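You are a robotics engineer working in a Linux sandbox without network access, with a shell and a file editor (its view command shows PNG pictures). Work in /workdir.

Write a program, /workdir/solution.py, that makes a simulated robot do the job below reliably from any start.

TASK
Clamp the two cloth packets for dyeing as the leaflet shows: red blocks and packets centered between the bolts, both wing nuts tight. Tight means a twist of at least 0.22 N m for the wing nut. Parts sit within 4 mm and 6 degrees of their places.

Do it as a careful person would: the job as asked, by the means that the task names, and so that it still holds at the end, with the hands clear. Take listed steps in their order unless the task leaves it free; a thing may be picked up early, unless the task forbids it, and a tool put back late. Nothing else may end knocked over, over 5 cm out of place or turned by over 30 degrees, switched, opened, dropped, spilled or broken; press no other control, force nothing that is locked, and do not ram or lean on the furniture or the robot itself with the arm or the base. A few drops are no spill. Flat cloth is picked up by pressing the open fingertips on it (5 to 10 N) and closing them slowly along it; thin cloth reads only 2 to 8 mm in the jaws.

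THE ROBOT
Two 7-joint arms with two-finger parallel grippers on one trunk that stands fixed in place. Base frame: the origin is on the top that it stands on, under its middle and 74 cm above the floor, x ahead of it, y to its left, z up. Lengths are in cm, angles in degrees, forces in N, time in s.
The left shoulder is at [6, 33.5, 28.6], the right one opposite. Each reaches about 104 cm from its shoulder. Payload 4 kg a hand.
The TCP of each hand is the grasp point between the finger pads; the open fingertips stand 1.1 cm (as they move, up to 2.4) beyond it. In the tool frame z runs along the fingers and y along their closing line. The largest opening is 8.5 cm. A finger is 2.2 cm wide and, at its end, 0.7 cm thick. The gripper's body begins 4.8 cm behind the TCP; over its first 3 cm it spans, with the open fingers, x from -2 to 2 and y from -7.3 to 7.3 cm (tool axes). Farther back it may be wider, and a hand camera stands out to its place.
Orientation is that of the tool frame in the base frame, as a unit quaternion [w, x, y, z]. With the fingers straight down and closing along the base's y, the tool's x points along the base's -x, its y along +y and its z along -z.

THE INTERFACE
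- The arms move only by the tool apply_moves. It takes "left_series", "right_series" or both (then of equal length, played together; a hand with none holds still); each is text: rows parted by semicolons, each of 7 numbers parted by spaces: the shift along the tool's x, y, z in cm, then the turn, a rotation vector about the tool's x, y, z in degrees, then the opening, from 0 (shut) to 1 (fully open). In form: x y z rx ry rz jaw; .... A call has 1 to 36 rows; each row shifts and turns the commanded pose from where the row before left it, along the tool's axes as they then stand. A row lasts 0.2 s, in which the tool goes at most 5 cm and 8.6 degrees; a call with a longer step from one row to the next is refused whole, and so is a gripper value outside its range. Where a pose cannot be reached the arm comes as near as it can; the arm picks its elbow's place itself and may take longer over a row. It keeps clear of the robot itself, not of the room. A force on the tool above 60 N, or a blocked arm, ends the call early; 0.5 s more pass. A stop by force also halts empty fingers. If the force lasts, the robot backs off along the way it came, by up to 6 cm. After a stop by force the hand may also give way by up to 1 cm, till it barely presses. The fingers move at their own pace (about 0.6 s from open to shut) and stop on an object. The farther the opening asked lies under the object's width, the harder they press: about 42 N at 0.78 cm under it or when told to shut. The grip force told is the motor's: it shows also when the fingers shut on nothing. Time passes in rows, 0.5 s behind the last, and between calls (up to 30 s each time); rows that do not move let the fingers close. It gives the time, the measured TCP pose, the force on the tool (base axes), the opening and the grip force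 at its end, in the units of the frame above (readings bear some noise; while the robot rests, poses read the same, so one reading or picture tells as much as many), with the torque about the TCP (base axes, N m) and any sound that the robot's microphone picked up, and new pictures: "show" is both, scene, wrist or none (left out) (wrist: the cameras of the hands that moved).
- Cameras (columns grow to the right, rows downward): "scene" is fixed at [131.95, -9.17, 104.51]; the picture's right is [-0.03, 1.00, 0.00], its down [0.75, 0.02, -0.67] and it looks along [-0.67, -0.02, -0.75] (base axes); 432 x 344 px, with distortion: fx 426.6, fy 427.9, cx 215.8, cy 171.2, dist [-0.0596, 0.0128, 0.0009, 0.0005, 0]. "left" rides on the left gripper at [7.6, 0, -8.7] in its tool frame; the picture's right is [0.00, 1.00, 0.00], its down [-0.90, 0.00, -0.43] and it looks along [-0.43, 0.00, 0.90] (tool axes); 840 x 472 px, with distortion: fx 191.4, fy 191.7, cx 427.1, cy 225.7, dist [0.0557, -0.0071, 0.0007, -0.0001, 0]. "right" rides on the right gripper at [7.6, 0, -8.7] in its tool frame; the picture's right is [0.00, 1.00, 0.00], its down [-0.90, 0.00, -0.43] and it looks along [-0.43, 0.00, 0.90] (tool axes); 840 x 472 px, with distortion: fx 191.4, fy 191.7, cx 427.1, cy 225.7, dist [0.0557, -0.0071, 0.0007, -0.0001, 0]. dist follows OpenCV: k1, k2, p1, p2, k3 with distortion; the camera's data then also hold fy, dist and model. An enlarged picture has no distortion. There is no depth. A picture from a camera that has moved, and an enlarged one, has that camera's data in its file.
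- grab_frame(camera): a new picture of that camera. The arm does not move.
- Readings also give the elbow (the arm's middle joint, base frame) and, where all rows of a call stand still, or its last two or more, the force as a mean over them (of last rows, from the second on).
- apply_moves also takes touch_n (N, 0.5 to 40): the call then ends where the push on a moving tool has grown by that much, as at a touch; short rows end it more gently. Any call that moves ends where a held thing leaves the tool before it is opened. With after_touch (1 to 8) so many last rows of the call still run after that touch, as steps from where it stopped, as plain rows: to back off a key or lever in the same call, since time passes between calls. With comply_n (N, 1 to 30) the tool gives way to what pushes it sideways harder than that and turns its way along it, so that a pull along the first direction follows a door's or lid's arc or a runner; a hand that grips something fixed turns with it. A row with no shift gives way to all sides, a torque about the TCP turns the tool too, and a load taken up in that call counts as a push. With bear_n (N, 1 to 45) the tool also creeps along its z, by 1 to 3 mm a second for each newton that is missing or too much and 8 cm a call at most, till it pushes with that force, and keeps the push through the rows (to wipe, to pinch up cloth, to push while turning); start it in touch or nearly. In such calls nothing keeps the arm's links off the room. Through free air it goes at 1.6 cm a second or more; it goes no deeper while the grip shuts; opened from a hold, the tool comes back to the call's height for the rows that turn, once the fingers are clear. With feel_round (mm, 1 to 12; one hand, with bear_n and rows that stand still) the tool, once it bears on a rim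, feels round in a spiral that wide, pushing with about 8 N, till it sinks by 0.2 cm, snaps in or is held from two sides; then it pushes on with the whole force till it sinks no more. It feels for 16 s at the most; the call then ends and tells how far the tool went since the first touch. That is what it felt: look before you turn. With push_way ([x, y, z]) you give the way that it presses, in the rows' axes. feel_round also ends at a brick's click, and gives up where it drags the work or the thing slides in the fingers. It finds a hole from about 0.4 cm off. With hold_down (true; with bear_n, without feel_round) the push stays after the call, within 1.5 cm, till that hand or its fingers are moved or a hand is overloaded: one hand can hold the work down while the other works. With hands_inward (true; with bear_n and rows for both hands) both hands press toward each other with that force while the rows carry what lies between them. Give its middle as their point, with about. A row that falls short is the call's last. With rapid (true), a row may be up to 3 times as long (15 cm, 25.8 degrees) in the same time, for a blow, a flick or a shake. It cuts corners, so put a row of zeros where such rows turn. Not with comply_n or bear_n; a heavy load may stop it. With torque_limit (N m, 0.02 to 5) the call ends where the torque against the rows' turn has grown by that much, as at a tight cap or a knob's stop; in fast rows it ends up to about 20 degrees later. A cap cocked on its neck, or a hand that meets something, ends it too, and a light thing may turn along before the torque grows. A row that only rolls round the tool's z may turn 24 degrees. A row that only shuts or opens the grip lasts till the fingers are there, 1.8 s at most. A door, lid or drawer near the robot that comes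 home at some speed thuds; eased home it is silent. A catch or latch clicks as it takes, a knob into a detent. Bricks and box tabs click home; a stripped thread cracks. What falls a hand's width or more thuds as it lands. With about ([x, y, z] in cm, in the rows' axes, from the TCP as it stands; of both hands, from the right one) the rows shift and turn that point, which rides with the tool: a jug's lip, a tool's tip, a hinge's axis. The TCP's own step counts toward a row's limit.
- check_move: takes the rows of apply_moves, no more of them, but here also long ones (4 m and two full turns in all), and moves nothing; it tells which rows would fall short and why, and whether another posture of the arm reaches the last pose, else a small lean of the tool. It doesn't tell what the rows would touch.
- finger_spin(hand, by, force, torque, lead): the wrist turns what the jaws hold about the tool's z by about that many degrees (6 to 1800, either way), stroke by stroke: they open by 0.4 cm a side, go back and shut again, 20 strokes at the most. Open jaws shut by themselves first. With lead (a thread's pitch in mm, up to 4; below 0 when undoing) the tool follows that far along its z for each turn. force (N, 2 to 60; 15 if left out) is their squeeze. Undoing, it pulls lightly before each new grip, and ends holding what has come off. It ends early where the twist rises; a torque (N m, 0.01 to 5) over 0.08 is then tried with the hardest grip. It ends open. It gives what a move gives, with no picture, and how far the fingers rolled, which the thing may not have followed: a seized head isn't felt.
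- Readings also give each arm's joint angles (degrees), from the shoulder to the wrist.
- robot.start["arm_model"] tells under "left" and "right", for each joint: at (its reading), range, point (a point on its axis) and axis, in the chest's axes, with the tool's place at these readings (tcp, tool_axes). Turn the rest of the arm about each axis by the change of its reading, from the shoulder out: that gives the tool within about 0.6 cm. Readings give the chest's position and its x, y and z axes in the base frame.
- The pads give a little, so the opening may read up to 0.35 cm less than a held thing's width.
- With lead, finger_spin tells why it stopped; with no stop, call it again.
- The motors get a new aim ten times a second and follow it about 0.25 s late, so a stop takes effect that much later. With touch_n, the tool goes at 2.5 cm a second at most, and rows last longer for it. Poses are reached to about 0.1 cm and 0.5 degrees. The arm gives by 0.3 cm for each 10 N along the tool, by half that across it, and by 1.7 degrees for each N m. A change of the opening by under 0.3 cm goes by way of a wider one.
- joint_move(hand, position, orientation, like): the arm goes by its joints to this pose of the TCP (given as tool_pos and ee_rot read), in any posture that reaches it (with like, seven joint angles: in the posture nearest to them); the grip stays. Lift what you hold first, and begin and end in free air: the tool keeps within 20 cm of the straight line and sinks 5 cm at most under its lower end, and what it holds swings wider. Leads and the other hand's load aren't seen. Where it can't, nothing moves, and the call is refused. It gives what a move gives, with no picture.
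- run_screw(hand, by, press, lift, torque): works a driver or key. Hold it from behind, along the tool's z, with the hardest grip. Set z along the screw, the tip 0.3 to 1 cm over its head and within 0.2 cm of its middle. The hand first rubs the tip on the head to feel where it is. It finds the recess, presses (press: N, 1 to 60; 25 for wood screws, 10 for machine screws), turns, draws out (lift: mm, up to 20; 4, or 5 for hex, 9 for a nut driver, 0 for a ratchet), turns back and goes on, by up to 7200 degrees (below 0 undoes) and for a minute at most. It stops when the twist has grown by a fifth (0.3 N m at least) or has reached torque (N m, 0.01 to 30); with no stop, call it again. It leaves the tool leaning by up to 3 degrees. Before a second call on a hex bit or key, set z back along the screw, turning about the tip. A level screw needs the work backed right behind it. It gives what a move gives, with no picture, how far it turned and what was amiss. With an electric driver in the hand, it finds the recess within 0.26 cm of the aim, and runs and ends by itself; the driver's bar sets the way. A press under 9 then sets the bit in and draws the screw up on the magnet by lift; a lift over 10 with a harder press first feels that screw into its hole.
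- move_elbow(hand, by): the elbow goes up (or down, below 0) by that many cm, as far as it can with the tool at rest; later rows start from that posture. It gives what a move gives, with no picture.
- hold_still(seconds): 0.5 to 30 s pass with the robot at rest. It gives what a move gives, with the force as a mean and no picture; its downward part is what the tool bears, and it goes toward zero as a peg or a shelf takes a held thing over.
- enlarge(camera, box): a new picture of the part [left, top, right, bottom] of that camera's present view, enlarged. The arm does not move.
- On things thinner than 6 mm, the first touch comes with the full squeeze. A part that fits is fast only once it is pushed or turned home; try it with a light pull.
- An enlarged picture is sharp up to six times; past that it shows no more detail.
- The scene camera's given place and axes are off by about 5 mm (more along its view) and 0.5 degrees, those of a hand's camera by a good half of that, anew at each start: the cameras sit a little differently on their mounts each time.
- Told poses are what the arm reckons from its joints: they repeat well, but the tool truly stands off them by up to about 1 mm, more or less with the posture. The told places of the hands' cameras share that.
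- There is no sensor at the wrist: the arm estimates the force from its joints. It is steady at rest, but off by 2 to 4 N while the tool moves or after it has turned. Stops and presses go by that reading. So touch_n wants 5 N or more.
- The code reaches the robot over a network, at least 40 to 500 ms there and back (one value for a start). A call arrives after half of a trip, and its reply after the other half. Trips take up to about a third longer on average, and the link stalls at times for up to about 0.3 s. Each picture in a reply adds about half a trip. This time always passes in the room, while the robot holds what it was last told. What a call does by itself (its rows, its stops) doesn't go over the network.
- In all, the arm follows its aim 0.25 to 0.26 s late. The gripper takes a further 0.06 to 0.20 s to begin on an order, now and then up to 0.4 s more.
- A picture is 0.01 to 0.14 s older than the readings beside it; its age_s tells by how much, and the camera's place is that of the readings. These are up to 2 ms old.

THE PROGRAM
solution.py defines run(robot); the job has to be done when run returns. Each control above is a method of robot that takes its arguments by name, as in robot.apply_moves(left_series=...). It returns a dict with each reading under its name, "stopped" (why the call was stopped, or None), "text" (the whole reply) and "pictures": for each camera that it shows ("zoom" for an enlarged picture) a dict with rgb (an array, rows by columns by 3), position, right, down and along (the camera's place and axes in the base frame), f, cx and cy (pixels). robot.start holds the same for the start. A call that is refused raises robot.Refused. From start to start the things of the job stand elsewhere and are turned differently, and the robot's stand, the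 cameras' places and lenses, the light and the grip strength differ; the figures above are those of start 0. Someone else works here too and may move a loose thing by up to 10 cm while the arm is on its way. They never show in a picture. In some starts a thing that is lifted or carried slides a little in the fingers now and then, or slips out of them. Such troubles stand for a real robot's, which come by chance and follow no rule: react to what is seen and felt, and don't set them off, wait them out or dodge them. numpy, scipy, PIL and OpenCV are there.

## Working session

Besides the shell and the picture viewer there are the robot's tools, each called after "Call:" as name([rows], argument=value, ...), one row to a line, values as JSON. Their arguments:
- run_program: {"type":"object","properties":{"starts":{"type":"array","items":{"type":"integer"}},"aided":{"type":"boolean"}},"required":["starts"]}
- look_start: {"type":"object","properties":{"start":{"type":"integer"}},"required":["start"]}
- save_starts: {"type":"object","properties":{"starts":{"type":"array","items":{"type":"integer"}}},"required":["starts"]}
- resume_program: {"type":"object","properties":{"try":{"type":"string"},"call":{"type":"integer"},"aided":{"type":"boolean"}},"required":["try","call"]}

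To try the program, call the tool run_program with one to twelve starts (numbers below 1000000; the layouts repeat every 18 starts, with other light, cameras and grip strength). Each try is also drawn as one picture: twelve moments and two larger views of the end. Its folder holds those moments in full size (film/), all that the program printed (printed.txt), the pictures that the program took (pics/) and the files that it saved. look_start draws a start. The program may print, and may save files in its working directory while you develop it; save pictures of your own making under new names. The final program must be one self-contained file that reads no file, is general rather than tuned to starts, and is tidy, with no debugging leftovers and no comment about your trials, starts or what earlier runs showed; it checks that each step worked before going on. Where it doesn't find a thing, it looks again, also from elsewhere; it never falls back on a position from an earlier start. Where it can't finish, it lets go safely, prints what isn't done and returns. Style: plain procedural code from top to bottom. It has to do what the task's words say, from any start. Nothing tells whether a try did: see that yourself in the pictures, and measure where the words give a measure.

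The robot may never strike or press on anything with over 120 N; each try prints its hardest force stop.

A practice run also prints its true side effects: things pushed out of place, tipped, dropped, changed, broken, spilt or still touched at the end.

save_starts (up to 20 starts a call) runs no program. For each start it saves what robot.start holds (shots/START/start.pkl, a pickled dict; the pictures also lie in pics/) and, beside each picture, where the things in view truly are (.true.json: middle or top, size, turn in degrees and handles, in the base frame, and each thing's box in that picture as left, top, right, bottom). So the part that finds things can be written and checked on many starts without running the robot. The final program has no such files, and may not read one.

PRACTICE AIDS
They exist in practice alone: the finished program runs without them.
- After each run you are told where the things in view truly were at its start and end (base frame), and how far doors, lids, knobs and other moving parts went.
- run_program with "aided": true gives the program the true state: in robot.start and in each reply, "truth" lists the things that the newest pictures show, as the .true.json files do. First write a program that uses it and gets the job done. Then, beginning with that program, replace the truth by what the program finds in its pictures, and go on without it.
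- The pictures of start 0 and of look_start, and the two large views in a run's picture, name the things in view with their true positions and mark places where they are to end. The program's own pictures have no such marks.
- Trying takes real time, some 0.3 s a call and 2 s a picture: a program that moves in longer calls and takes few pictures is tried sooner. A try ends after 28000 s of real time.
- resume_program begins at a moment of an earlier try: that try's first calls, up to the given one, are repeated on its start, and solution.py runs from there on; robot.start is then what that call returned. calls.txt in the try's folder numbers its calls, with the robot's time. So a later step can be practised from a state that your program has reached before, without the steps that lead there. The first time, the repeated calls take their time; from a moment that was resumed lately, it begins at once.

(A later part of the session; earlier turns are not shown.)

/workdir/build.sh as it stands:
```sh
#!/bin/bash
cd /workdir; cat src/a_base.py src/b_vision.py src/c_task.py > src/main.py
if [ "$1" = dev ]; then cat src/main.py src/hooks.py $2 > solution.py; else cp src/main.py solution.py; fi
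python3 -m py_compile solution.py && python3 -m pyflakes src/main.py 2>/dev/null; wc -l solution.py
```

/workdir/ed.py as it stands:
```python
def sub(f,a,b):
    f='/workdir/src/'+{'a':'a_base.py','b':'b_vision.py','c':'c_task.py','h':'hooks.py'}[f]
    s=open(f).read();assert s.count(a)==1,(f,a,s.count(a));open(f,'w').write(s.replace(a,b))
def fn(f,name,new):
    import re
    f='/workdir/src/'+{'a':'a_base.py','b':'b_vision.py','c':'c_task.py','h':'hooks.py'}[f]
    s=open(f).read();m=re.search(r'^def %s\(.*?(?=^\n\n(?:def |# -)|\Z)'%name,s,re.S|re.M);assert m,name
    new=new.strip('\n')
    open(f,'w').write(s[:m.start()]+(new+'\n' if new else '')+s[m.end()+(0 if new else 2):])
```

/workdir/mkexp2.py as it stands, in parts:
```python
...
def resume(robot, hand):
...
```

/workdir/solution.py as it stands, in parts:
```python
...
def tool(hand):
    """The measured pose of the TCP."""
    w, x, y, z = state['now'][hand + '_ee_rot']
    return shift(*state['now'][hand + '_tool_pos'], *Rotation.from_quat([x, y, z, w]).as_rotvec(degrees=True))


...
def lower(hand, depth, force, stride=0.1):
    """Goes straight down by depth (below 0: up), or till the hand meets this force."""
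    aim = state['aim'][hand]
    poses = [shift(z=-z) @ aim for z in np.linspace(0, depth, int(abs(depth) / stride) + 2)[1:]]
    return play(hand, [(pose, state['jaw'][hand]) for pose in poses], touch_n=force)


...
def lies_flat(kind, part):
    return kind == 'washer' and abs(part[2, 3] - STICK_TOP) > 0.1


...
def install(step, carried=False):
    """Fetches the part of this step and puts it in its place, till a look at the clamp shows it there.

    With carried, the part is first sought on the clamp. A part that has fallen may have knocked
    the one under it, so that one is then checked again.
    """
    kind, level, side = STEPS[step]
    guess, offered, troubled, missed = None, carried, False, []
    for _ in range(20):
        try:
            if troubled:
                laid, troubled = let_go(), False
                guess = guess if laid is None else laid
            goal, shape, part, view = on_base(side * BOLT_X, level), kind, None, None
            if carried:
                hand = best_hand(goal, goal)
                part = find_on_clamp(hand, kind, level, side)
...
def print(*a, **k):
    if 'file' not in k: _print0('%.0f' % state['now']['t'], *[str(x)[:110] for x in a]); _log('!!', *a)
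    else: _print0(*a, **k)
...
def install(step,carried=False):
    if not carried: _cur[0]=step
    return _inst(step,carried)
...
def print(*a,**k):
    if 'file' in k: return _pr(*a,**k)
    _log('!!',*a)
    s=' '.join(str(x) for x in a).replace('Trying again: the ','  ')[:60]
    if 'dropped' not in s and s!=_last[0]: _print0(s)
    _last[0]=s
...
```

Call:
run_program(starts=[600,601,725,606,607,603], aided=true)

```text
start 600: the program ran to its end; ended at 483 s after 255 calls; force stops 0; side effects: none; picture: runs/052_start600/film.png
truly, at the start (base frame, cm): resist block middle [42.1, -19.5, 1.8], turned 45.0 degrees; cloth packet middle [27.2, -10.3, 1.9], turned 48.0 degrees; cloth packet middle [33.2, -16.3, 1.9], turned 41.0 degrees; resist block middle [35.7, -24.8, 1.8], turned 163.0 degrees; clamp bar middle [60.7, -3.3, 1.9], turned 7.0 degrees; steel washer middle [69.7, 8.1, 2.0], turned 45.0 degrees; steel washer middle [64.0, 13.8, 2.0], turned 45.0 degrees; wing nut middle [75.3, 13.8, 2.2], turned 65.0 degrees; wing nut middle [69.7, 19.4, 2.2], turned 85.0 degrees; clamp leaflet middle [26.9, 22.6, 13.3], turned 44.0 degrees; clamp base middle [47.0, 2.5, 6.4], turned 45.0 degrees; project board middle [49.9, -0.4, 1.0], turned 45.0 degrees
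truly, at the end (base frame, cm): resist block middle [47.0, 2.5, 3.9], turned 75.0 degrees; cloth packet middle [47.1, 2.5, 5.4], turned 45.0 degrees; cloth packet middle [47.1, 2.5, 7.0], turned 45.0 degrees; resist block middle [47.2, 2.5, 8.4], turned -168.0 degrees; clamp bar middle [47.2, 2.5, 9.9], turned 45.0 degrees; steel washer middle [41.4, -3.2, 10.8], turned -162.0 degrees; steel washer middle [52.7, 8.2, 10.8], turned -38.0 degrees; wing nut middle [52.7, 8.1, 12.6], turned -94.0 degrees; wing nut middle [41.4, -3.2, 12.6], turned -152.0 degrees; clamp leaflet middle [26.9, 22.6, 13.3], turned 44.0 degrees; yellow t-shirt middle [77.6, 52.6, 3.2], its own corners (two of the hem, then the upper outer ends) [[83.5, 47.3, 0.1], [77.8, 51.8, 0.1], [81.1, 63.0, 0.1], [76.1, 43.3, 0.1]], the middle of its top edge [73.3, 60.1, 0.5], 20% lying open; yarn cake middle [51.3, 76.0, 3.0], turned 18.0 degrees
  yellow packet is no longer where it was
DROP washer from (-9.1 0.5 13.0) to (-8.9 0.9 z11.3 y-82 t32)
  fingers did not close well on the washer
DROP nut from (10.5 -6.5 12.9) to (10.5 -6.6 z2.2 y-87 t0)
DROP nut from (-15.0 0.1 12.9) to (-15.0 0.0 z2.2 y35 t0)
Done: the packets are clamped and both wing nuts are tight.

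start 601: the program ran to its end; ended at 600 s after 310 calls; force stops 0; side effects: none; picture: runs/052_start601/film.png
truly, at the start (base frame, cm): resist block middle [63.5, -24.0, 1.8], turned 90.0 degrees; cloth packet middle [46.5, -28.0, 1.9], turned 93.0 degrees; cloth packet middle [55.0, -28.0, 1.9], turned 86.0 degrees; resist block middle [64.9, -31.3, 1.8], turned -72.0 degrees; clamp bar middle [60.6, -4.2, 1.9], turned -88.0 degrees; steel washer middle [63.5, 15.0, 2.0], turned 90.0 degrees; steel washer middle [55.5, 15.0, 2.0], turned 90.0 degrees; wing nut middle [62.7, 22.2, 2.2], turned 78.0 degrees; wing nut middle [56.7, 21.5, 2.2], turned 38.0 degrees; clamp leaflet middle [22.9, 1.4, 13.3], turned 85.0 degrees; clamp base middle [51.5, -5.0, 6.4], turned 90.0 degrees; project board middle [55.5, -5.0, 1.0], turned 90.0 degrees; yellow t-shirt middle [37.7, 52.1, 3.2], its own corners (two of the hem, then the upper outer ends) [[45.6, 52.5, 0.1], [38.4, 51.7, 0.1], [32.8, 61.9, 0.1], [43.2, 44.4, 0.1]], the middle of its top edge [29.3, 54.3, 0.5], 20% lying open
truly, at the end (base frame, cm): cloth packet middle [51.6, -5.0, 5.4], turned 90.0 degrees; cloth packet middle [51.6, -4.9, 7.0], turned 90.0 degrees; resist block middle [51.6, -4.8, 8.4], turned 15.0 degrees; clamp bar middle [51.5, -4.9, 9.9], turned -89.0 degrees; steel washer middle [50.9, -14.4, 10.8], turned 143.0 degrees; steel washer middle [51.5, 3.1, 10.8], turned 23.0 degrees; wing nut middle [62.7, 22.2, 2.2], turned 77.0 degrees; wing nut middle [56.7, 21.5, 2.2], turned 38.0 degrees; yellow t-shirt middle [37.7, 52.1, 3.2], its own corners (two of the hem, then the upper outer ends) [[45.6, 52.5, 0.1], [38.4, 51.7, 0.1], [32.8, 61.9, 0.1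], [43.2, 44.4, 0.1]], the middle of its top edge [29.3, 54.3, 0.5], 20% lying open
DROP washer from (-9.1 0.3 13.0) to (-9.2 0.3 z11.3 y55 t31)
  fingers did not close well on the washer
Gave up: no way is found to put the washer in its place. Not

start 725: the program ran to its end; ended at 621 s after 327 calls; force stops 0; side effects: none; picture: runs/052_start725/film.png
truly, at the start (base frame, cm): resist block middle [76.0, -21.6, 1.8], turned 135.0 degrees; cloth packet middle [66.9, -38.8, 1.9], turned 2.0 degrees; cloth packet middle [72.8, -30.4, 1.9], turned 131.0 degrees; resist block middle [82.4, -27.2, 1.8], turned 135.0 degrees; clamp bar middle [65.7, -11.1, 1.9], turned 119.0 degrees; steel washer middle [48.4, 6.0, 2.0], turned 135.0 degrees; steel washer middle [42.8, 0.4, 2.0], turned 135.0 degrees; wing nut middle [42.7, 9.2, 2.2], turned 84.0 degrees; wing nut middle [37.1, 6.0, 2.2], turned 175.0 degrees; clamp leaflet middle [41.3, -41.6, 13.3], turned 131.0 degrees; clamp base middle [54.1, -16.6, 6.4], turned 135.0 degrees; project board middle [56.9, -13.8, 1.0], turned 135.0 degrees
truly, at the end (base frame, cm): resist block middle [54.1, -16.6, 3.9], turned 75.0 degrees; cloth packet middle [54.1, -16.6, 5.4], turned -45.0 degrees; cloth packet middle [54.1, -16.6, 7.0], turned 135.0 degrees; resist block middle [53.9, -16.5, 8.4], turned 61.0 degrees; clamp bar middle [54.1, -16.6, 10.1], turned 135.0 degrees; steel washer middle [60.7, -23.6, 10.0], turned -158.0 degrees; steel washer middle [48.5, -11.0, 11.8], turned 38.0 degrees; wing nut middle [42.7, 9.2, 2.2], turned 84.0 degrees; wing nut middle [37.1, 6.0, 2.2], turned 175.0 degrees; clamp leaflet middle [41.3, -41.6, 13.3], turned 131.0 degrees; clamp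 base middle [54.1, -16.6, 6.4], turned 135.0 degrees
DROP washer from (-9.1 -0.3 13.0) to (-9.2 -0.2 z11.4 y71 t33)
  fingers did not close well on the washer
Gave up: no way is found to put the washer in its place. Not

start 606: the program ran to its end; ended at 607 s after 319 calls; force stops 0; side effects: none; picture: runs/052_start606/film.png
truly, at the start (base frame, cm): resist block middle [42.1, -19.5, 1.8], turned 45.0 degrees; cloth packet middle [27.2, -10.3, 1.9], turned 48.0 degrees; cloth packet middle [33.2, -16.3, 1.9], turned 41.0 degrees; resist block middle [36.4, -25.8, 1.8], turned 45.0 degrees; clamp bar middle [57.8, -10.2, 1.9], turned -122.0 degrees; steel washer middle [69.7, 8.1, 2.0], turned 45.0 degrees; steel washer middle [64.0, 13.8, 2.0], turned 45.0 degrees; wing nut middle [75.3, 13.8, 2.2], turned 65.0 degrees; wing nut middle [69.7, 19.4, 2.2], turned 85.0 degrees; clamp leaflet middle [27.3, 22.2, 13.3], turned 46.0 degrees; clamp base middle [47.0, 2.5, 6.4], turned 45.0 degrees; project board middle [49.9, -0.4, 1.0], turned 45.0 degrees
truly, at the end (base frame, cm): resist block middle [47.0, 2.7, 3.9], turned 75.0 degrees; cloth packet middle [47.0, 2.6, 5.4], turned 45.0 degrees; cloth packet middle [47.1, 2.7, 7.0], turned 45.0 degrees; resist block middle [47.1, 2.8, 8.4], turned 75.0 degrees; clamp bar middle [47.0, 2.5, 10.1], turned -134.0 degrees; steel washer middle [39.7, -4.1, 10.0], turned 147.0 degrees; steel washer middle [52.6, 8.1, 11.8], turned -43.0 degrees; wing nut middle [75.3, 13.8, 2.2], turned 65.0 degrees; wing nut middle [69.7, 19.4, 2.2], turned 85.0 degrees; clamp leaflet middle [27.3, 22.2, 13.3], turned 46.0 degrees; yellow t-shirt middle [77.6, 52.6, 3.2], its own corners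 (two of the hem, then the upper outer ends) [[83.5, 47.3, 0.1], [77.8, 51.8, 0.1], [81.1, 63.0, 0.1], [76.1, 43.3, 0.1]], the middle of its top edge [73.3, 60.1, 0.5], 20% lying open; yarn cake middle [51.3, 76.0, 3.0], turned 18.0 degrees
  white packet is no longer where it was
DROP washer from (-9.1 -0.0 13.0) to (-9.8 0.1 z10.8 y-80 t0)
  fingers did not close well on the washer
Gave up: no way is found to put the washer in its place. Not

start 607: the program ran to its end; ended at 620 s after 304 calls; force stops 0; side effects: none; picture: runs/052_start607/film.png
truly, at the start (base frame, cm): resist block middle [42.1, -19.5, 1.8], turned 45.0 degrees; cloth packet middle [27.2, -10.3, 1.9], turned 48.0 degrees; cloth packet middle [33.2, -16.3, 1.9], turned 41.0 degrees; resist block middle [35.8, -27.2, 1.8], turned -11.0 degrees; clamp bar middle [55.3, -12.5, 1.9], turned 22.0 degrees; steel washer middle [69.7, 8.1, 2.0], turned 45.0 degrees; steel washer middle [64.0, 13.8, 2.0], turned 45.0 degrees; wing nut middle [76.0, 14.5, 2.2], turned -100.0 degrees; wing nut middle [69.7, 19.4, 2.2], turned 85.0 degrees; clamp leaflet middle [27.7, 19.1, 13.3], turned 46.0 degrees; clamp base middle [47.0, 2.5, 6.4], turned 45.0 degrees; project board middle [49.9, -0.4, 1.0], turned 45.0 degrees
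truly, at the end (base frame, cm): resist block middle [47.1, 2.6, 3.9], turned 84.0 degrees; cloth packet middle [47.1, 2.5, 5.4], turned 45.0 degrees; cloth packet middle [47.1, 2.5, 7.0], turned 45.0 degrees; resist block middle [47.1, 2.7, 8.4], turned 19.0 degrees; clamp bar middle [47.0, 2.5, 10.1], turned 44.0 degrees; steel washer middle [40.2, -4.5, 10.0], turned 133.0 degrees; steel washer middle [52.6, 8.1, 11.8], turned -57.0 degrees; wing nut middle [76.0, 14.5, 2.2], turned -100.0 degrees; wing nut middle [69.7, 19.4, 2.2], turned 85.0 degrees; yellow t-shirt middle [77.6, 52.6, 3.2], its own corners (two of the hem, then the upper outer ends) [[83.5, 47.3, 0.1], [77.8, 51.8, 0.1], [81.1, 63.0, 0.1], [76.1, 43.3, 0.1]], the middle of its top edge [73.3, 60.1, 0.5], 20% lying open; clamp leaflet middle [27.7, 19.1, 13.3], turned 46.0 degrees
DROP washer from (-9.1 0.1 13.0) to (-9.1 0.0 z11.9 y-90 t4)
  fingers did not close well on the washer
Gave up: no way is found to put the washer in its place. Not

start 603: the program ran to its end; ended at 631 s after 342 calls; force stops 0; side effects: none; picture: runs/052_start603/film.png
truly, at the start (base frame, cm): resist block middle [41.1, -20.6, 1.8], turned 45.0 degrees; cloth packet middle [27.2, -10.3, 1.9], turned 48.0 degrees; cloth packet middle [33.2, -16.3, 1.9], turned 41.0 degrees; resist block middle [36.4, -25.8, 1.8], turned 45.0 degrees; clamp bar middle [77.9, 8.6, 1.9], turned -133.0 degrees; steel washer middle [69.7, 8.1, 2.0], turned 45.0 degrees; steel washer middle [64.0, 13.8, 2.0], turned 45.0 degrees; wing nut middle [75.3, 13.8, 2.2], turned 65.0 degrees; wing nut middle [68.9, 17.7, 2.2], turned -154.0 degrees; clamp base middle [47.0, 2.5, 6.4], turned 45.0 degrees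; project board middle [49.9, -0.4, 1.0], turned 45.0 degrees; clamp leaflet middle [24.1, 14.6, 13.3], turned 47.0 degrees
truly, at the end (base frame, cm): resist block middle [47.1, 2.6, 3.9], turned 74.0 degrees; cloth packet middle [47.1, 2.5, 5.4], turned 45.0 degrees; cloth packet middle [47.1, 2.6, 7.0], turned 44.0 degrees; resist block middle [47.3, 2.8, 8.4], turned 73.0 degrees; clamp bar middle [47.1, 2.4, 10.1], turned -135.0 degrees; steel washer middle [42.2, -2.0, 10.3], turned 126.0 degrees; steel washer middle [52.7, 8.0, 11.8], turned -37.0 degrees; wing nut middle [75.3, 13.8, 2.2], turned 65.0 degrees; wing nut middle [68.9, 17.7, 2.2], turned -154.0 degrees; yellow t-shirt middle [77.6, 52.6, 3.2], its own corners (two of the hem, then the upper outer ends) [[83.5, 47.3, 0.1], [77.8, 51.8, 0.1], [81.1, 63.0, 0.1], [76.1, 43.3, 0.1]], the middle of its top edge [73.3, 60.1, 0.5], 20% lying open; yarn cake middle [51.3, 76.0, 3.0], turned 18.0 degrees
DROP washer from (-6.7 -0.0 13.0) to (-6.6 0.1 z10.8 y84 t0)
  fingers did not close well on the washer
Gave up: no way is found to put the washer in its place. Not
```

```bash
cd /workdir; cat mkexp2.py; for s in 601 725 606 603; do echo == $s; awk '/dropped/{f=1} f' runs/052_start$s/log.txt | grep -v -E "circle|fit |let_go" | sed -n 3,16p | cut -c1-150; done
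```

```text
"""mkexp2.py exp.py RUN:CALL ... : solution.py that resumes with the state recorded at or before CALL (chosen by robot time)"""
import sys,pickle,glob,base64,os
import numpy as np
f=sys.argv[1]; S={}
s0=pickle.load(open('/workdir/shots/0/start.pkl','rb'))
for a in sys.argv[2:]:
    run,n=a.split(':'); n=int(n)
    d=glob.glob(f'/workdir/runs/{run}*')[0];R=[r for r in pickle.load(open(d+'/rec.pkl','rb')) if r['n']<=n]
    st=pickle.loads(R[-1]['st']); st.setdefault('washers',{1,-1} if st['top']>10.8 else set())
    st['wrist_way']={h:-np.sign(np.dot(s0['arm_model'][h]['axis'][6],s0['arm_model'][h]['tool_axes'][2])) for h in ('left','right')}
    t=[float(l.split()[1]) for l in open(d+'/calls.txt') if l.split()[0]==str(n)][0]
    S[t]=(a,n,st)
os.system('/workdir/build.sh dev >/dev/null')
open('/workdir/solution.py','a').write(f'''
import base64
_S=_pk.loads(base64.b64decode({base64.b64encode(pickle.dumps(S))!r}))
def resume(robot, hand):
    name,n,st=_S[min(_S,key=lambda t: abs(t-robot.start['t']))]
    state.clear(); state.update(st)
    state.update(robot=robot, now=dict(robot.start), working={{hand}}, aim={{}}, jaw={{}}, lens={{}}, held=None)
    _N[0]=n
    call('hold_still', seconds=0.5)
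    for h in HANDS:
        v=look(h); state['lens'][h]=dict(v, in_tool=between(tool(h), v['told']))
        state['aim'][h], state['jaw'][h] = tool(h), opening(h)
    return name
def truth(kind, near):
    T=[t for t in state['now']['truth'] if t['name']==_NAMES[kind]]
    return min(T, key=lambda t: np.linalg.norm(np.array(t['centre'])-near[:3,3]))
'''+open(f).read()+'''
_run0 = experiment
''')
== 601
 291.9    #152 l 15  D[46.18 -7.57 18.12|h-45.5 t0.3] w 5.08 F [0.7, 2.5, -1.0] Tz -0.03 J 34 43 -22 69 16 70 -10  
 291.9 measure (view153 washer [51.52 -12.96 10.70|h89.9 t0.0] 3.50) -> [51.30 -14.21 10.70|h0.0 t0.0] TRUE [51.2, -14.2, 11.3] y145.0 t31 z10.4 c0.0
 291.9 find_on_clamp (left washer 10.70 -1) -> [51.30 -14.21 10.70|h-100.4 t0.0]  c0.1
 291.9 plan_grasp (left washer [51.30 -14.21 10.70|h-100.4 t0.0] None) -> (D[51.38 -13.73 13.47|h-100.4 t8.0] 3.00)  c0.0
 295.1    #154 l 10  D[51.37 -13.77 17.07|h-100.2 t7.7] w 2.96 F [0.5, 2.3, 2.1] Tz 0.12 J 42 62 -27 33 29 94 44  
 298.4    #155 l 9 {'touch_n': 8} D[51.30 -13.78 13.59|h-100.2 t7.6] w 2.96 F [0.1, 0.3, 0.6] Tz -0.08 J 41 63 -27 38 29 88 42  
 301.2    #156 l 10 {'touch_n': 5} D[51.33 -13.80 12.71|h-100.2 t7.7] w 2.96 F [0.5, 2.3, 0.9] Tz 0.05 J 41 63 -26 39 29 87 42  
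 301.2         truth mp bar(51.6 -5.1 10.0 y-90.0 t3) washer(51.2 -14.5 10.4 y144.0 t3) washer(51.5 2.9 11.3 y28.0 t3)
 302.5    #157 l 2  D[51.32 -13.80 12.72|h-100.7 t7.7] w 1.96 F [0.5, 1.9, 0.1] Tz 0.03 J 41 63 -27 39 29 87 42  
 302.5         truth mp bar(51.6 -5.0 10.1 y-90.0 t5) washer(51.1 -14.5 10.1 y145.0 t5) washer(51.5 3.0 11.7 y28.0 t5)
 302.5 !! Trying again: the fingers did not close well on the washer
 303.9    #158 l 2  D[51.32 -13.80 12.71|h-100.7 t7.7] w 3.48 F [2.5, 1.7, 0.4] Tz 0.02 J 41 63 -27 39 29 87 42  
 303.9         truth mp bar(51.6 -5.0 10.0 y-90.0 t3) packet(51.7 -5.0 7.0 y90.0 t0) washer(51.2 -14.5 10.4 y145.0 t3) washer(51.6 3.0 11.2 y27.0 t3)
 305.0    #159 l 2  D[51.35 -13.78 18.21|h-100.7 t7.6] w 3.48 F [-0.3, 0.8, -0.4] Tz 0.02 J 42 62 -26 32 28 95 45  
== 725
 315.1    #165 r 15  D[52.20 -23.75 17.93|h11.9 t0.1] w 5.04 F [0.7, -0.1, -0.3] Tz -0.12 J 13 29 2 93 -2 58 2  
 315.1 measure (view166 washer [59.70 -22.23 10.70|h135.2 t0.0] 3.50) -> [60.65 -22.88 10.70|h0.0 t0.0] TRUE [60.7, -22.9, 11.4] y-154.0 t33 z10.4 c0.
 315.1 find_on_clamp (right washer 10.70 -1) -> [60.65 -22.88 10.70|h-34.5 t0.0]  c0.1
 315.1 plan_grasp (right washer [60.65 -22.88 10.70|h-34.5 t0.0] None) -> (D[60.24 -22.60 13.47|h-34.5 t8.0] 3.00)  c0.0
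 318.1    #167 r 9  D[60.17 -22.57 16.92|h-34.7 t7.9] w 2.95 F [0.4, 0.8, 1.0] Tz 0.13 J 14 44 14 68 -15 76 -34  
 319.0    #168 r 1  D[60.23 -22.61 16.94|h-34.7 t7.9] w 2.95 F [-0.3, 0.5, 1.1] Tz 0.01 J 14 44 14 68 -15 76 -34  
 321.6    #169 r 9 {'touch_n': 8} D[60.26 -22.61 13.46|h-34.7 t7.9] w 2.95 F [0.4, 0.6, -0.9] Tz -0.23 J 14 46 13 71 -15 71 -33  
 324.3    #170 r 10 {'touch_n': 5} D[60.26 -22.62 12.64|h-34.7 t7.9] w 2.95 F [0.0, -1.0, 1.7] Tz 0.09 J 14 46 13 72 -15 70 -33  
 324.3         truth  block(54.1 -16.6 8.4 y61.0 t1) washer(48.5 -11.0 11.4 y46.0 t4) washer(61.0 -23.2 10.3 y-153.0 t4)
 325.6    #171 r 2  D[60.27 -22.63 12.63|h-34.7 t7.9] w 1.96 F [0.8, -1.6, 0.8] Tz 0.14 J 14 46 13 72 -15 70 -33  
 325.6         truth washer(48.4 -11.0 11.8 y46.0 t6) washer(60.9 -23.2 10.0 y-153.0 t6)
 325.6 !! Trying again: the fingers did not close well on the washer
 326.9    #172 r 2  D[60.26 -22.62 12.64|h-34.7 t7.9] w 3.49 F [0.6, -1.4, 0.7] Tz 0.1 J 14 46 13 72 -15 70 -33  
 326.9         truth mp bar(54.1 -16.6 10.0 y135.0 t3) washer(48.4 -11.0 11.3 y46.0 t3) washer(61.0 -23.2 10.3 y-153.0 t3)
== 606
 301.0    #163 l 13  D[36.20 2.47 18.02|h-46.3 t0.3] w 5.06 F [-0.8, -1.1, -0.4] Tz 0.05 J 36 25 -13 101 7 55 -5  
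 301.0 measure (view164 washer [41.46 -3.07 10.70|h45.1 t0.0] 3.50) -> [40.17 -4.10 10.70|h0.0 t0.0] TRUE [40.1, -4.3, 10.8] y145.0 t0 z10.7 c0.0
 301.0 find_on_clamp (left washer 10.70 -1) -> [40.17 -4.10 10.70|h-141.7 t0.0]  c0.1
 301.0 plan_grasp (left washer [40.17 -4.10 10.70|h-141.7 t0.0] None) -> (D[39.79 -4.40 13.47|h38.3 t8.0] 3.00)  c0.0
 304.9    #165 l 14  D[39.78 -4.34 17.04|h38.1 t8.3] w 3.04 F [0.7, 0.3, 0.6] Tz 0.09 J 46 34 5 86 -12 62 -74  
 307.4    #166 l 9 {'touch_n': 8} D[39.80 -4.32 13.39|h38.1 t8.3] w 3.04 F [-0.2, 0.3, 0.3] Tz -0.03 J 45 37 4 89 -13 56 -73  
 310.2    #167 l 10 {'touch_n': 5} D[39.83 -4.32 12.64|h38.3 t8.2] w 3.04 F [0.2, -0.3, 1.7] Tz -0.05 J 45 37 4 90 -13 55 -72  
 310.2         truth  block(47.0 2.6 8.4 y76.0 t1) mp bar(47.0 2.5 10.0 y-134.0 t4) washer(40.0 -4.3 10.2 y145.0 t4) washer(52.6 8.1 11.5 y-38.0 t4)
 311.9    #168 l 2  D[39.78 -4.31 12.64|h38.3 t8.2] w 1.89 F [-0.3, -0.5, 1.2] Tz -0.03 J 45 37 4 90 -13 55 -72  
 311.9         truth  block(47.1 2.6 8.4 y76.0 t0) mp bar(47.0 2.5 10.1 y-134.0 t6) washer(40.1 -4.3 10.0 y145.0 t6) washer(52.6 8.0 11.8 y-37.0 t6)
 311.9 !! Trying again: the fingers did not close well on the washer
 313.2    #169 l 2  D[39.80 -4.32 12.57|h38.3 t8.2] w 3.36 F [-0.4, -0.6, -0.1] Tz -0.02 J 45 37 4 90 -13 55 -72  
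 313.2         truth mp bar(47.0 2.5 10.0 y-135.0 t4) washer(39.9 -4.2 10.2 y147.0 t4) washer(52.7 8.1 11.5 y-38.0 t4)
 314.3    #170 l 2  D[39.82 -4.35 18.15|h38.2 t8.1] w 3.36 F [-0.7, -1.0, -2.1] Tz -0.14 J 46 33 5 86 -12 63 -74  
== 603
 315.5    #176 l 13  D[35.92 2.40 17.98|h-45.8 t0.4] w 5.03 F [1.5, -0.6, -1.2] Tz 0.06 J 45 24 -0 102 0 54 0  
 315.5 measure (view177 washer [41.28 -3.12 10.70|h44.8 t0.0] 3.50) -> [42.14 -1.96 10.70|h0.0 t0.0] TRUE [42.2, -2.0, 10.8] y129.0 t0 z10.7 c0.0
 315.5 find_on_clamp (left washer 10.70 -1) -> [42.14 -1.96 10.70|h53.4 t0.0]  c0.1
 315.5 plan_grasp (left washer [42.14 -1.96 10.70|h53.4 t0.0] None) -> (D[42.43 -1.57 13.47|h-126.6 t8.0] 3.00)  c0.0
 319.0    #178 l 13  D[42.37 -1.46 16.90|h-126.9 t7.9] w 3.03 F [-0.9, 2.0, 1.1] Tz 0.11 J 38 36 -17 86 20 64 66  
 319.8    #179 l 1  D[42.49 -1.59 17.03|h-126.2 t7.9] w 3.03 F [-1.3, 0.3, -0.3] Tz 0.09 J 38 36 -17 85 20 64 65  
 322.2    #180 l 9 {'touch_n': 8} D[42.49 -1.61 13.45|h-126.2 t7.9] w 3.03 F [0.6, 0.5, 2.3] Tz 0.11 J 38 38 -16 88 21 59 64  
 324.9    #181 l 10 {'touch_n': 5} D[42.51 -1.63 12.88|h-126.2 t7.9] w 3.03 F [1.3, 0.1, 1.2] Tz 0.0 J 38 39 -16 88 21 58 63 stopped in row 10 (left h
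 324.9         truth  block(47.0 2.5 8.4 y74.0 t1) mp bar(47.1 2.3 10.0 y-135.0 t3) washer(42.2 -2.0 10.5 y129.0 t3) washer(52.6 8.1 11.3 y-38.0 t3)
 326.1    #182 l 2  D[42.52 -1.63 12.91|h-126.2 t7.8] w 2.04 F [1.2, 0.4, 0.5] Tz -0.07 J 38 39 -16 88 21 58 63  
 326.1         truth mp bar(47.0 2.4 10.0 y-136.0 t5) washer(42.2 -1.9 10.4 y129.0 t5) washer(52.6 8.1 11.6 y-39.0 t5)
 326.1 !! Trying again: the fingers did not close well on the washer
 327.5    #183 l 2  D[42.52 -1.63 12.93|h-126.2 t7.8] w 3.55 F [0.3, -0.3, -0.8] Tz -0.1 J 38 39 -16 88 21 58 63  
 327.5         truth mp bar(47.1 2.5 9.9 y-135.0 t2) washer(42.4 -1.9 10.6 y130.0 t2) washer(52.7 8.2 11.0 y-39.0 t2)
```

```bash
cd /workdir && python3 - <<'E'
from ed import sub, fn
sub('c','''    if lies_flat(kind, part):
        lower(hand, 0.9, 5)
''','''    if lies_flat(kind, part):
        # The loose bar would tip under a press.
        lower(hand, 0.9 if view is not None else tool(hand)[2, 3] - grasp[2, 3] + 0.13, 5)
''')
E
cat > dev/x10.py <<'E'
def experiment(robot):
    resume(robot, 'left' if robot.start['left_tool_pos'][2]<25 else 'right')
    try:
        install(6, carried=True); print('ok')
    except LookupError as e: print('FAIL', e)
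E
for s in 601 725 606 603; do grep -m1 -A6 dropped runs/052_start$s/log.txt | grep '#' | head -1 | cut -c1-60; done
python3 mkexp2.py dev/x10.py 052_start601:151 052_start725:164 052_start606:162 052_start603:175; sed -i 's/for _ in range(20):/for _ in range(7):/' solution.py; grep -c "range(7)" solution.py
```

```text
 288.1    #151 l 1  D[51.20 -14.21 18.10|h54.3 t0.3] w 5.08 
 311.4    #164 r 1  D[60.61 -22.79 17.95|h111.5 t0.0] w 5.04
 297.6    #162 l 1  D[40.66 -3.81 18.10|h44.8 t0.5] w 5.06 F
 312.3    #175 l 1  D[42.21 -2.07 18.04|h44.5 t0.5] w 5.03 F
1
```

Call:
resume_program(try="052_start601", call=151, aided=true)

```text
start 601: the program ran to its end; ended at 326 s after 20 calls; force stops 0; side effects: none; picture: runs/053_start601/film.png
truly, at the start (base frame, cm): resist block middle [63.5, -24.0, 1.8], turned 90.0 degrees; cloth packet middle [46.5, -28.0, 1.9], turned 93.0 degrees; cloth packet middle [55.0, -28.0, 1.9], turned 86.0 degrees; resist block middle [64.9, -31.3, 1.8], turned -72.0 degrees; clamp bar middle [60.6, -4.2, 1.9], turned -88.0 degrees; steel washer middle [63.5, 15.0, 2.0], turned 90.0 degrees; steel washer middle [55.5, 15.0, 2.0], turned 90.0 degrees; wing nut middle [62.7, 22.2, 2.2], turned 78.0 degrees; wing nut middle [56.7, 21.5, 2.2], turned 38.0 degrees; clamp leaflet middle [22.9, 1.4, 13.3], turned 85.0 degrees; clamp base middle [51.5, -5.0, 6.4], turned 90.0 degrees; project board middle [55.5, -5.0, 1.0], turned 90.0 degrees; yellow t-shirt middle [37.7, 52.1, 3.2], its own corners (two of the hem, then the upper outer ends) [[45.6, 52.5, 0.1], [38.4, 51.7, 0.1], [32.8, 61.9, 0.1], [43.2, 44.4, 0.1]], the middle of its top edge [29.3, 54.3, 0.5], 20% lying open
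truly, at the end (base frame, cm): cloth packet middle [51.6, -5.0, 5.4], turned 90.0 degrees; cloth packet middle [51.6, -5.0, 7.0], turned 90.0 degrees; resist block middle [51.6, -5.0, 8.4], turned 15.0 degrees; clamp bar middle [51.6, -5.0, 9.9], turned -90.0 degrees; steel washer middle [51.5, -13.0, 10.8], turned -59.0 degrees; steel washer middle [51.6, 3.1, 10.8], turned 27.0 degrees; wing nut middle [62.7, 22.2, 2.2], turned 78.0 degrees; wing nut middle [56.7, 21.5, 2.2], turned 38.0 degrees; clamp base middle [51.5, -5.0, 6.4], turned 90.0 degrees; project board middle [55.5, -5.0, 1.0], turned 90.0 degrees; clamp leaflet middle [22.9, 1.4, 13.3], turned 85.0 degrees
326 ok
```

Call:
resume_program(try="052_start606", call=162, aided=true)

```text
start 606: the program ran to its end; ended at 402 s after 60 calls; force stops 0; side effects: clamp washer is still touched; picture: runs/054_start606/film.png
truly, at the start (base frame, cm): resist block middle [42.1, -19.5, 1.8], turned 45.0 degrees; cloth packet middle [27.2, -10.3, 1.9], turned 48.0 degrees; cloth packet middle [33.2, -16.3, 1.9], turned 41.0 degrees; resist block middle [36.4, -25.8, 1.8], turned 45.0 degrees; clamp bar middle [57.8, -10.2, 1.9], turned -122.0 degrees; steel washer middle [69.7, 8.1, 2.0], turned 45.0 degrees; steel washer middle [64.0, 13.8, 2.0], turned 45.0 degrees; wing nut middle [75.3, 13.8, 2.2], turned 65.0 degrees; wing nut middle [69.7, 19.4, 2.2], turned 85.0 degrees; clamp leaflet middle [27.3, 22.2, 13.3], turned 46.0 degrees; clamp base middle [47.0, 2.5, 6.4], turned 45.0 degrees; project board middle [49.9, -0.4, 1.0], turned 45.0 degrees
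truly, at the end (base frame, cm): resist block middle [47.0, 2.5, 3.9], turned 75.0 degrees; cloth packet middle [47.1, 2.4, 5.4], turned 45.0 degrees; cloth packet middle [47.1, 2.5, 7.0], turned 45.0 degrees; resist block middle [47.0, 2.5, 8.4], turned 76.0 degrees; clamp bar middle [47.0, 2.4, 9.9], turned -134.0 degrees; steel washer middle [39.9, -4.0, 10.8], turned 145.0 degrees; steel washer middle [52.6, 8.1, 10.8], turned -38.0 degrees; wing nut middle [75.3, 13.8, 2.2], turned 65.0 degrees; wing nut middle [69.7, 19.4, 2.2], turned 85.0 degrees; clamp base middle [47.0, 2.5, 6.4], turned 45.0 degrees; project board middle [49.9, -0.4, 1.0], turned 45.0 degrees; clamp leaflet middle [27.3, 22.2, 13.3], turned 46.0 degrees
313 Trying again: the fingers did not close well on the washer
328 Trying again: the fingers did not close well on the washer
342 Trying again: the fingers did not close well on the washer
357 Trying again: the fingers did not close well on the washer
372 Trying again: the fingers did not close well on the washer
387 Trying again: the fingers did not close well on the washer
402 Trying again: the fingers did not close well on the washer
402 FAIL no way is found to put the washer in its place
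```

Call:
resume_program(try="052_start603", call=175, aided=true)

```text
start 603: the program ran to its end; ended at 411 s after 61 calls; force stops 0; side effects: clamp washer is still touched; picture: runs/055_start603/film.png
truly, at the start (base frame, cm): resist block middle [41.1, -20.6, 1.8], turned 45.0 degrees; cloth packet middle [27.2, -10.3, 1.9], turned 48.0 degrees; cloth packet middle [33.2, -16.3, 1.9], turned 41.0 degrees; resist block middle [36.4, -25.8, 1.8], turned 45.0 degrees; clamp bar middle [77.9, 8.6, 1.9], turned -133.0 degrees; steel washer middle [69.7, 8.1, 2.0], turned 45.0 degrees; steel washer middle [64.0, 13.8, 2.0], turned 45.0 degrees; wing nut middle [75.3, 13.8, 2.2], turned 65.0 degrees; wing nut middle [68.9, 17.7, 2.2], turned -154.0 degrees; clamp base middle [47.0, 2.5, 6.4], turned 45.0 degrees; project board middle [49.9, -0.4, 1.0], turned 45.0 degrees; clamp leaflet middle [24.1, 14.6, 13.3], turned 47.0 degrees
truly, at the end (base frame, cm): resist block middle [47.1, 2.6, 3.9], turned 74.0 degrees; cloth packet middle [47.1, 2.4, 5.4], turned 45.0 degrees; cloth packet middle [47.0, 2.5, 7.0], turned 45.0 degrees; resist block middle [46.9, 2.4, 8.4], turned 74.0 degrees; clamp bar middle [47.0, 2.3, 9.9], turned -135.0 degrees; steel washer middle [42.0, -1.8, 10.8], turned 128.0 degrees; steel washer middle [52.6, 8.1, 10.8], turned -38.0 degrees; wing nut middle [75.3, 13.8, 2.2], turned 65.0 degrees; wing nut middle [68.9, 17.7, 2.2], turned -154.0 degrees; clamp base middle [47.0, 2.5, 6.4], turned 45.0 degrees; project board middle [49.9, -0.4, 1.0], turned 45.0 degrees; clamp leaflet middle [24.1, 14.6, 13.3], turned 47.0 degrees
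326 Trying again: the fingers did not close well on the washer
340 Trying again: the fingers did not close well on the washer
354 Trying again: the fingers did not close well on the washer
368 Trying again: the fingers did not close well on the washer
383 Trying again: the fingers did not close well on the washer
396 Trying again: the fingers did not close well on the washer
411 Trying again: the fingers did not close well on the washer
411 FAIL no way is found to put the washer in its place
```

```bash
cd /workdir && python3 - <<'E'
from ed import sub
sub('c','''        # The loose bar would tip under a press.
''','''        # The fingertips press on the table, but only graze the loose bar, which would tip.
''')
E
./build.sh && awk 'length>120' solution.py; cp solution.py dev/solution_056.py; diff dev/solution_050.py solution.py | grep '^>'
```

```text
1483 solution.py
> def toward(angle, goal, most):
>     """The angle, turned toward the goal by this much at the most."""
>     return angle + np.clip(wrap(goal - angle), -most, most)
> 
> 
> def within_reach(hand, pose, least=0.0):
>     """The tool pose, drawn toward the shoulder till the arm has this much reach to spare."""
>     return shift(*wrist / np.linalg.norm(wrist) * min(0.0, spare_reach(hand, pose) - least)) @ pose
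>     """Poses from start to goal, a row apart, on the way round that the wrist allows and within reach."""
>     poses, least = [], min(0.0, spare_reach(hand, start), spare_reach(hand, goal))
>         poses.append(within_reach(hand, pose, least))
> def fix_bolt(hand, side):
>     end = bolt_end(look_at(hand, box(on_base(side * BOLT_X, BOLT_TOP), 2.5, 2.5)), side, 0.8)
>     if kind == 'nut':
>         check = find_circle(view, part @ shift(z=height), HOLE_RADIUS[kind], 0.9)
>     else:
>         check = measure(view, kind, part)
>     """Takes the part; view is the picture of it on the table, None on the clamp. Returns its pose in the tool."""
>     if view is not None and not still_there(hand, kind, part):
>         # The fingertips press on the table, but only graze the loose bar, which would tip.
>         lower(hand, 0.9 if view is not None else tool(hand)[2, 3] - grasp[2, 3] + 0.13, 5)
> def carry(hand, goal):
>     """Takes the held part low to the clamp's side, and from there no higher than needed to the goal.
> 
>     A washer or a nut goes by way of that side even where it has to rise early.
>     """
>     stops = [state['aim'][hand], goal]
>     x, y, _ = between(state['base'], stops[0])[:3, 3]
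>         beside, along = goal.copy(), between(state['base'], goal)[0, 3]
>         beside[:3, 3] = *transform(state['base'], [along, np.sign(y) * 10.5, 0])[:2], stops[0][2, 3]
>         corner = (stops[:1] + free(line(hand, stops[0], within_reach(hand, beside), 2)))[-1]
>         stops = [corner, beside, goal] if KIT[state['held'][0]][1] < 3 else [corner, goal]
>     for z in np.arange(max(goal[2, 3], stops[0][2, 3]), CRUISE + 2):
>         raised = [within_reach(hand, at_height(pose, z)) for pose in stops]
>         way = [pose for start, end in zip(raised, raised[1:]) for pose in line(hand, start, end, 1.5)]
>     move(hand, stops[0], *raised, goal, stride=3)
>     A washer or a nut waits off the base, where the fingers could not get at one that has fallen.
>     place = on_base(side * BOLT_X, BOLT_TOP + 1.2 if kind in HOLE_RADIUS else level + 2)
>     away = outward(hand, place)
>         inward = bearing(place, state['base'])
>         facing = toward(away + 125, inward, 20) if kind == 'nut' else toward(away, inward, 100)
>         angle, near = facing + FLAT_ANGLE * (kind == 'nut'), side
>         waiting = upright(place[:3, 3], toward(facing, inward, 40)) @ shift(-7)
>         waiting = place @ shift(y=4 * np.sign(between(state['base'], tool(hand))[1, 3]) * (kind == 'bar'))
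>     carry(hand, within_reach(hand, upright(waiting[:3, 3], angle) @ np.linalg.inv(state['held'][1])))
>     view = look_at(hand, box(pose, max(length / 2, 2) + 1.2, width / 2 + 1, -0.5, height + 1))
>     if not fix_bolt(hand, near):
>                 goal, carried = on_base(side * BOLT_X, level), part is not None
```

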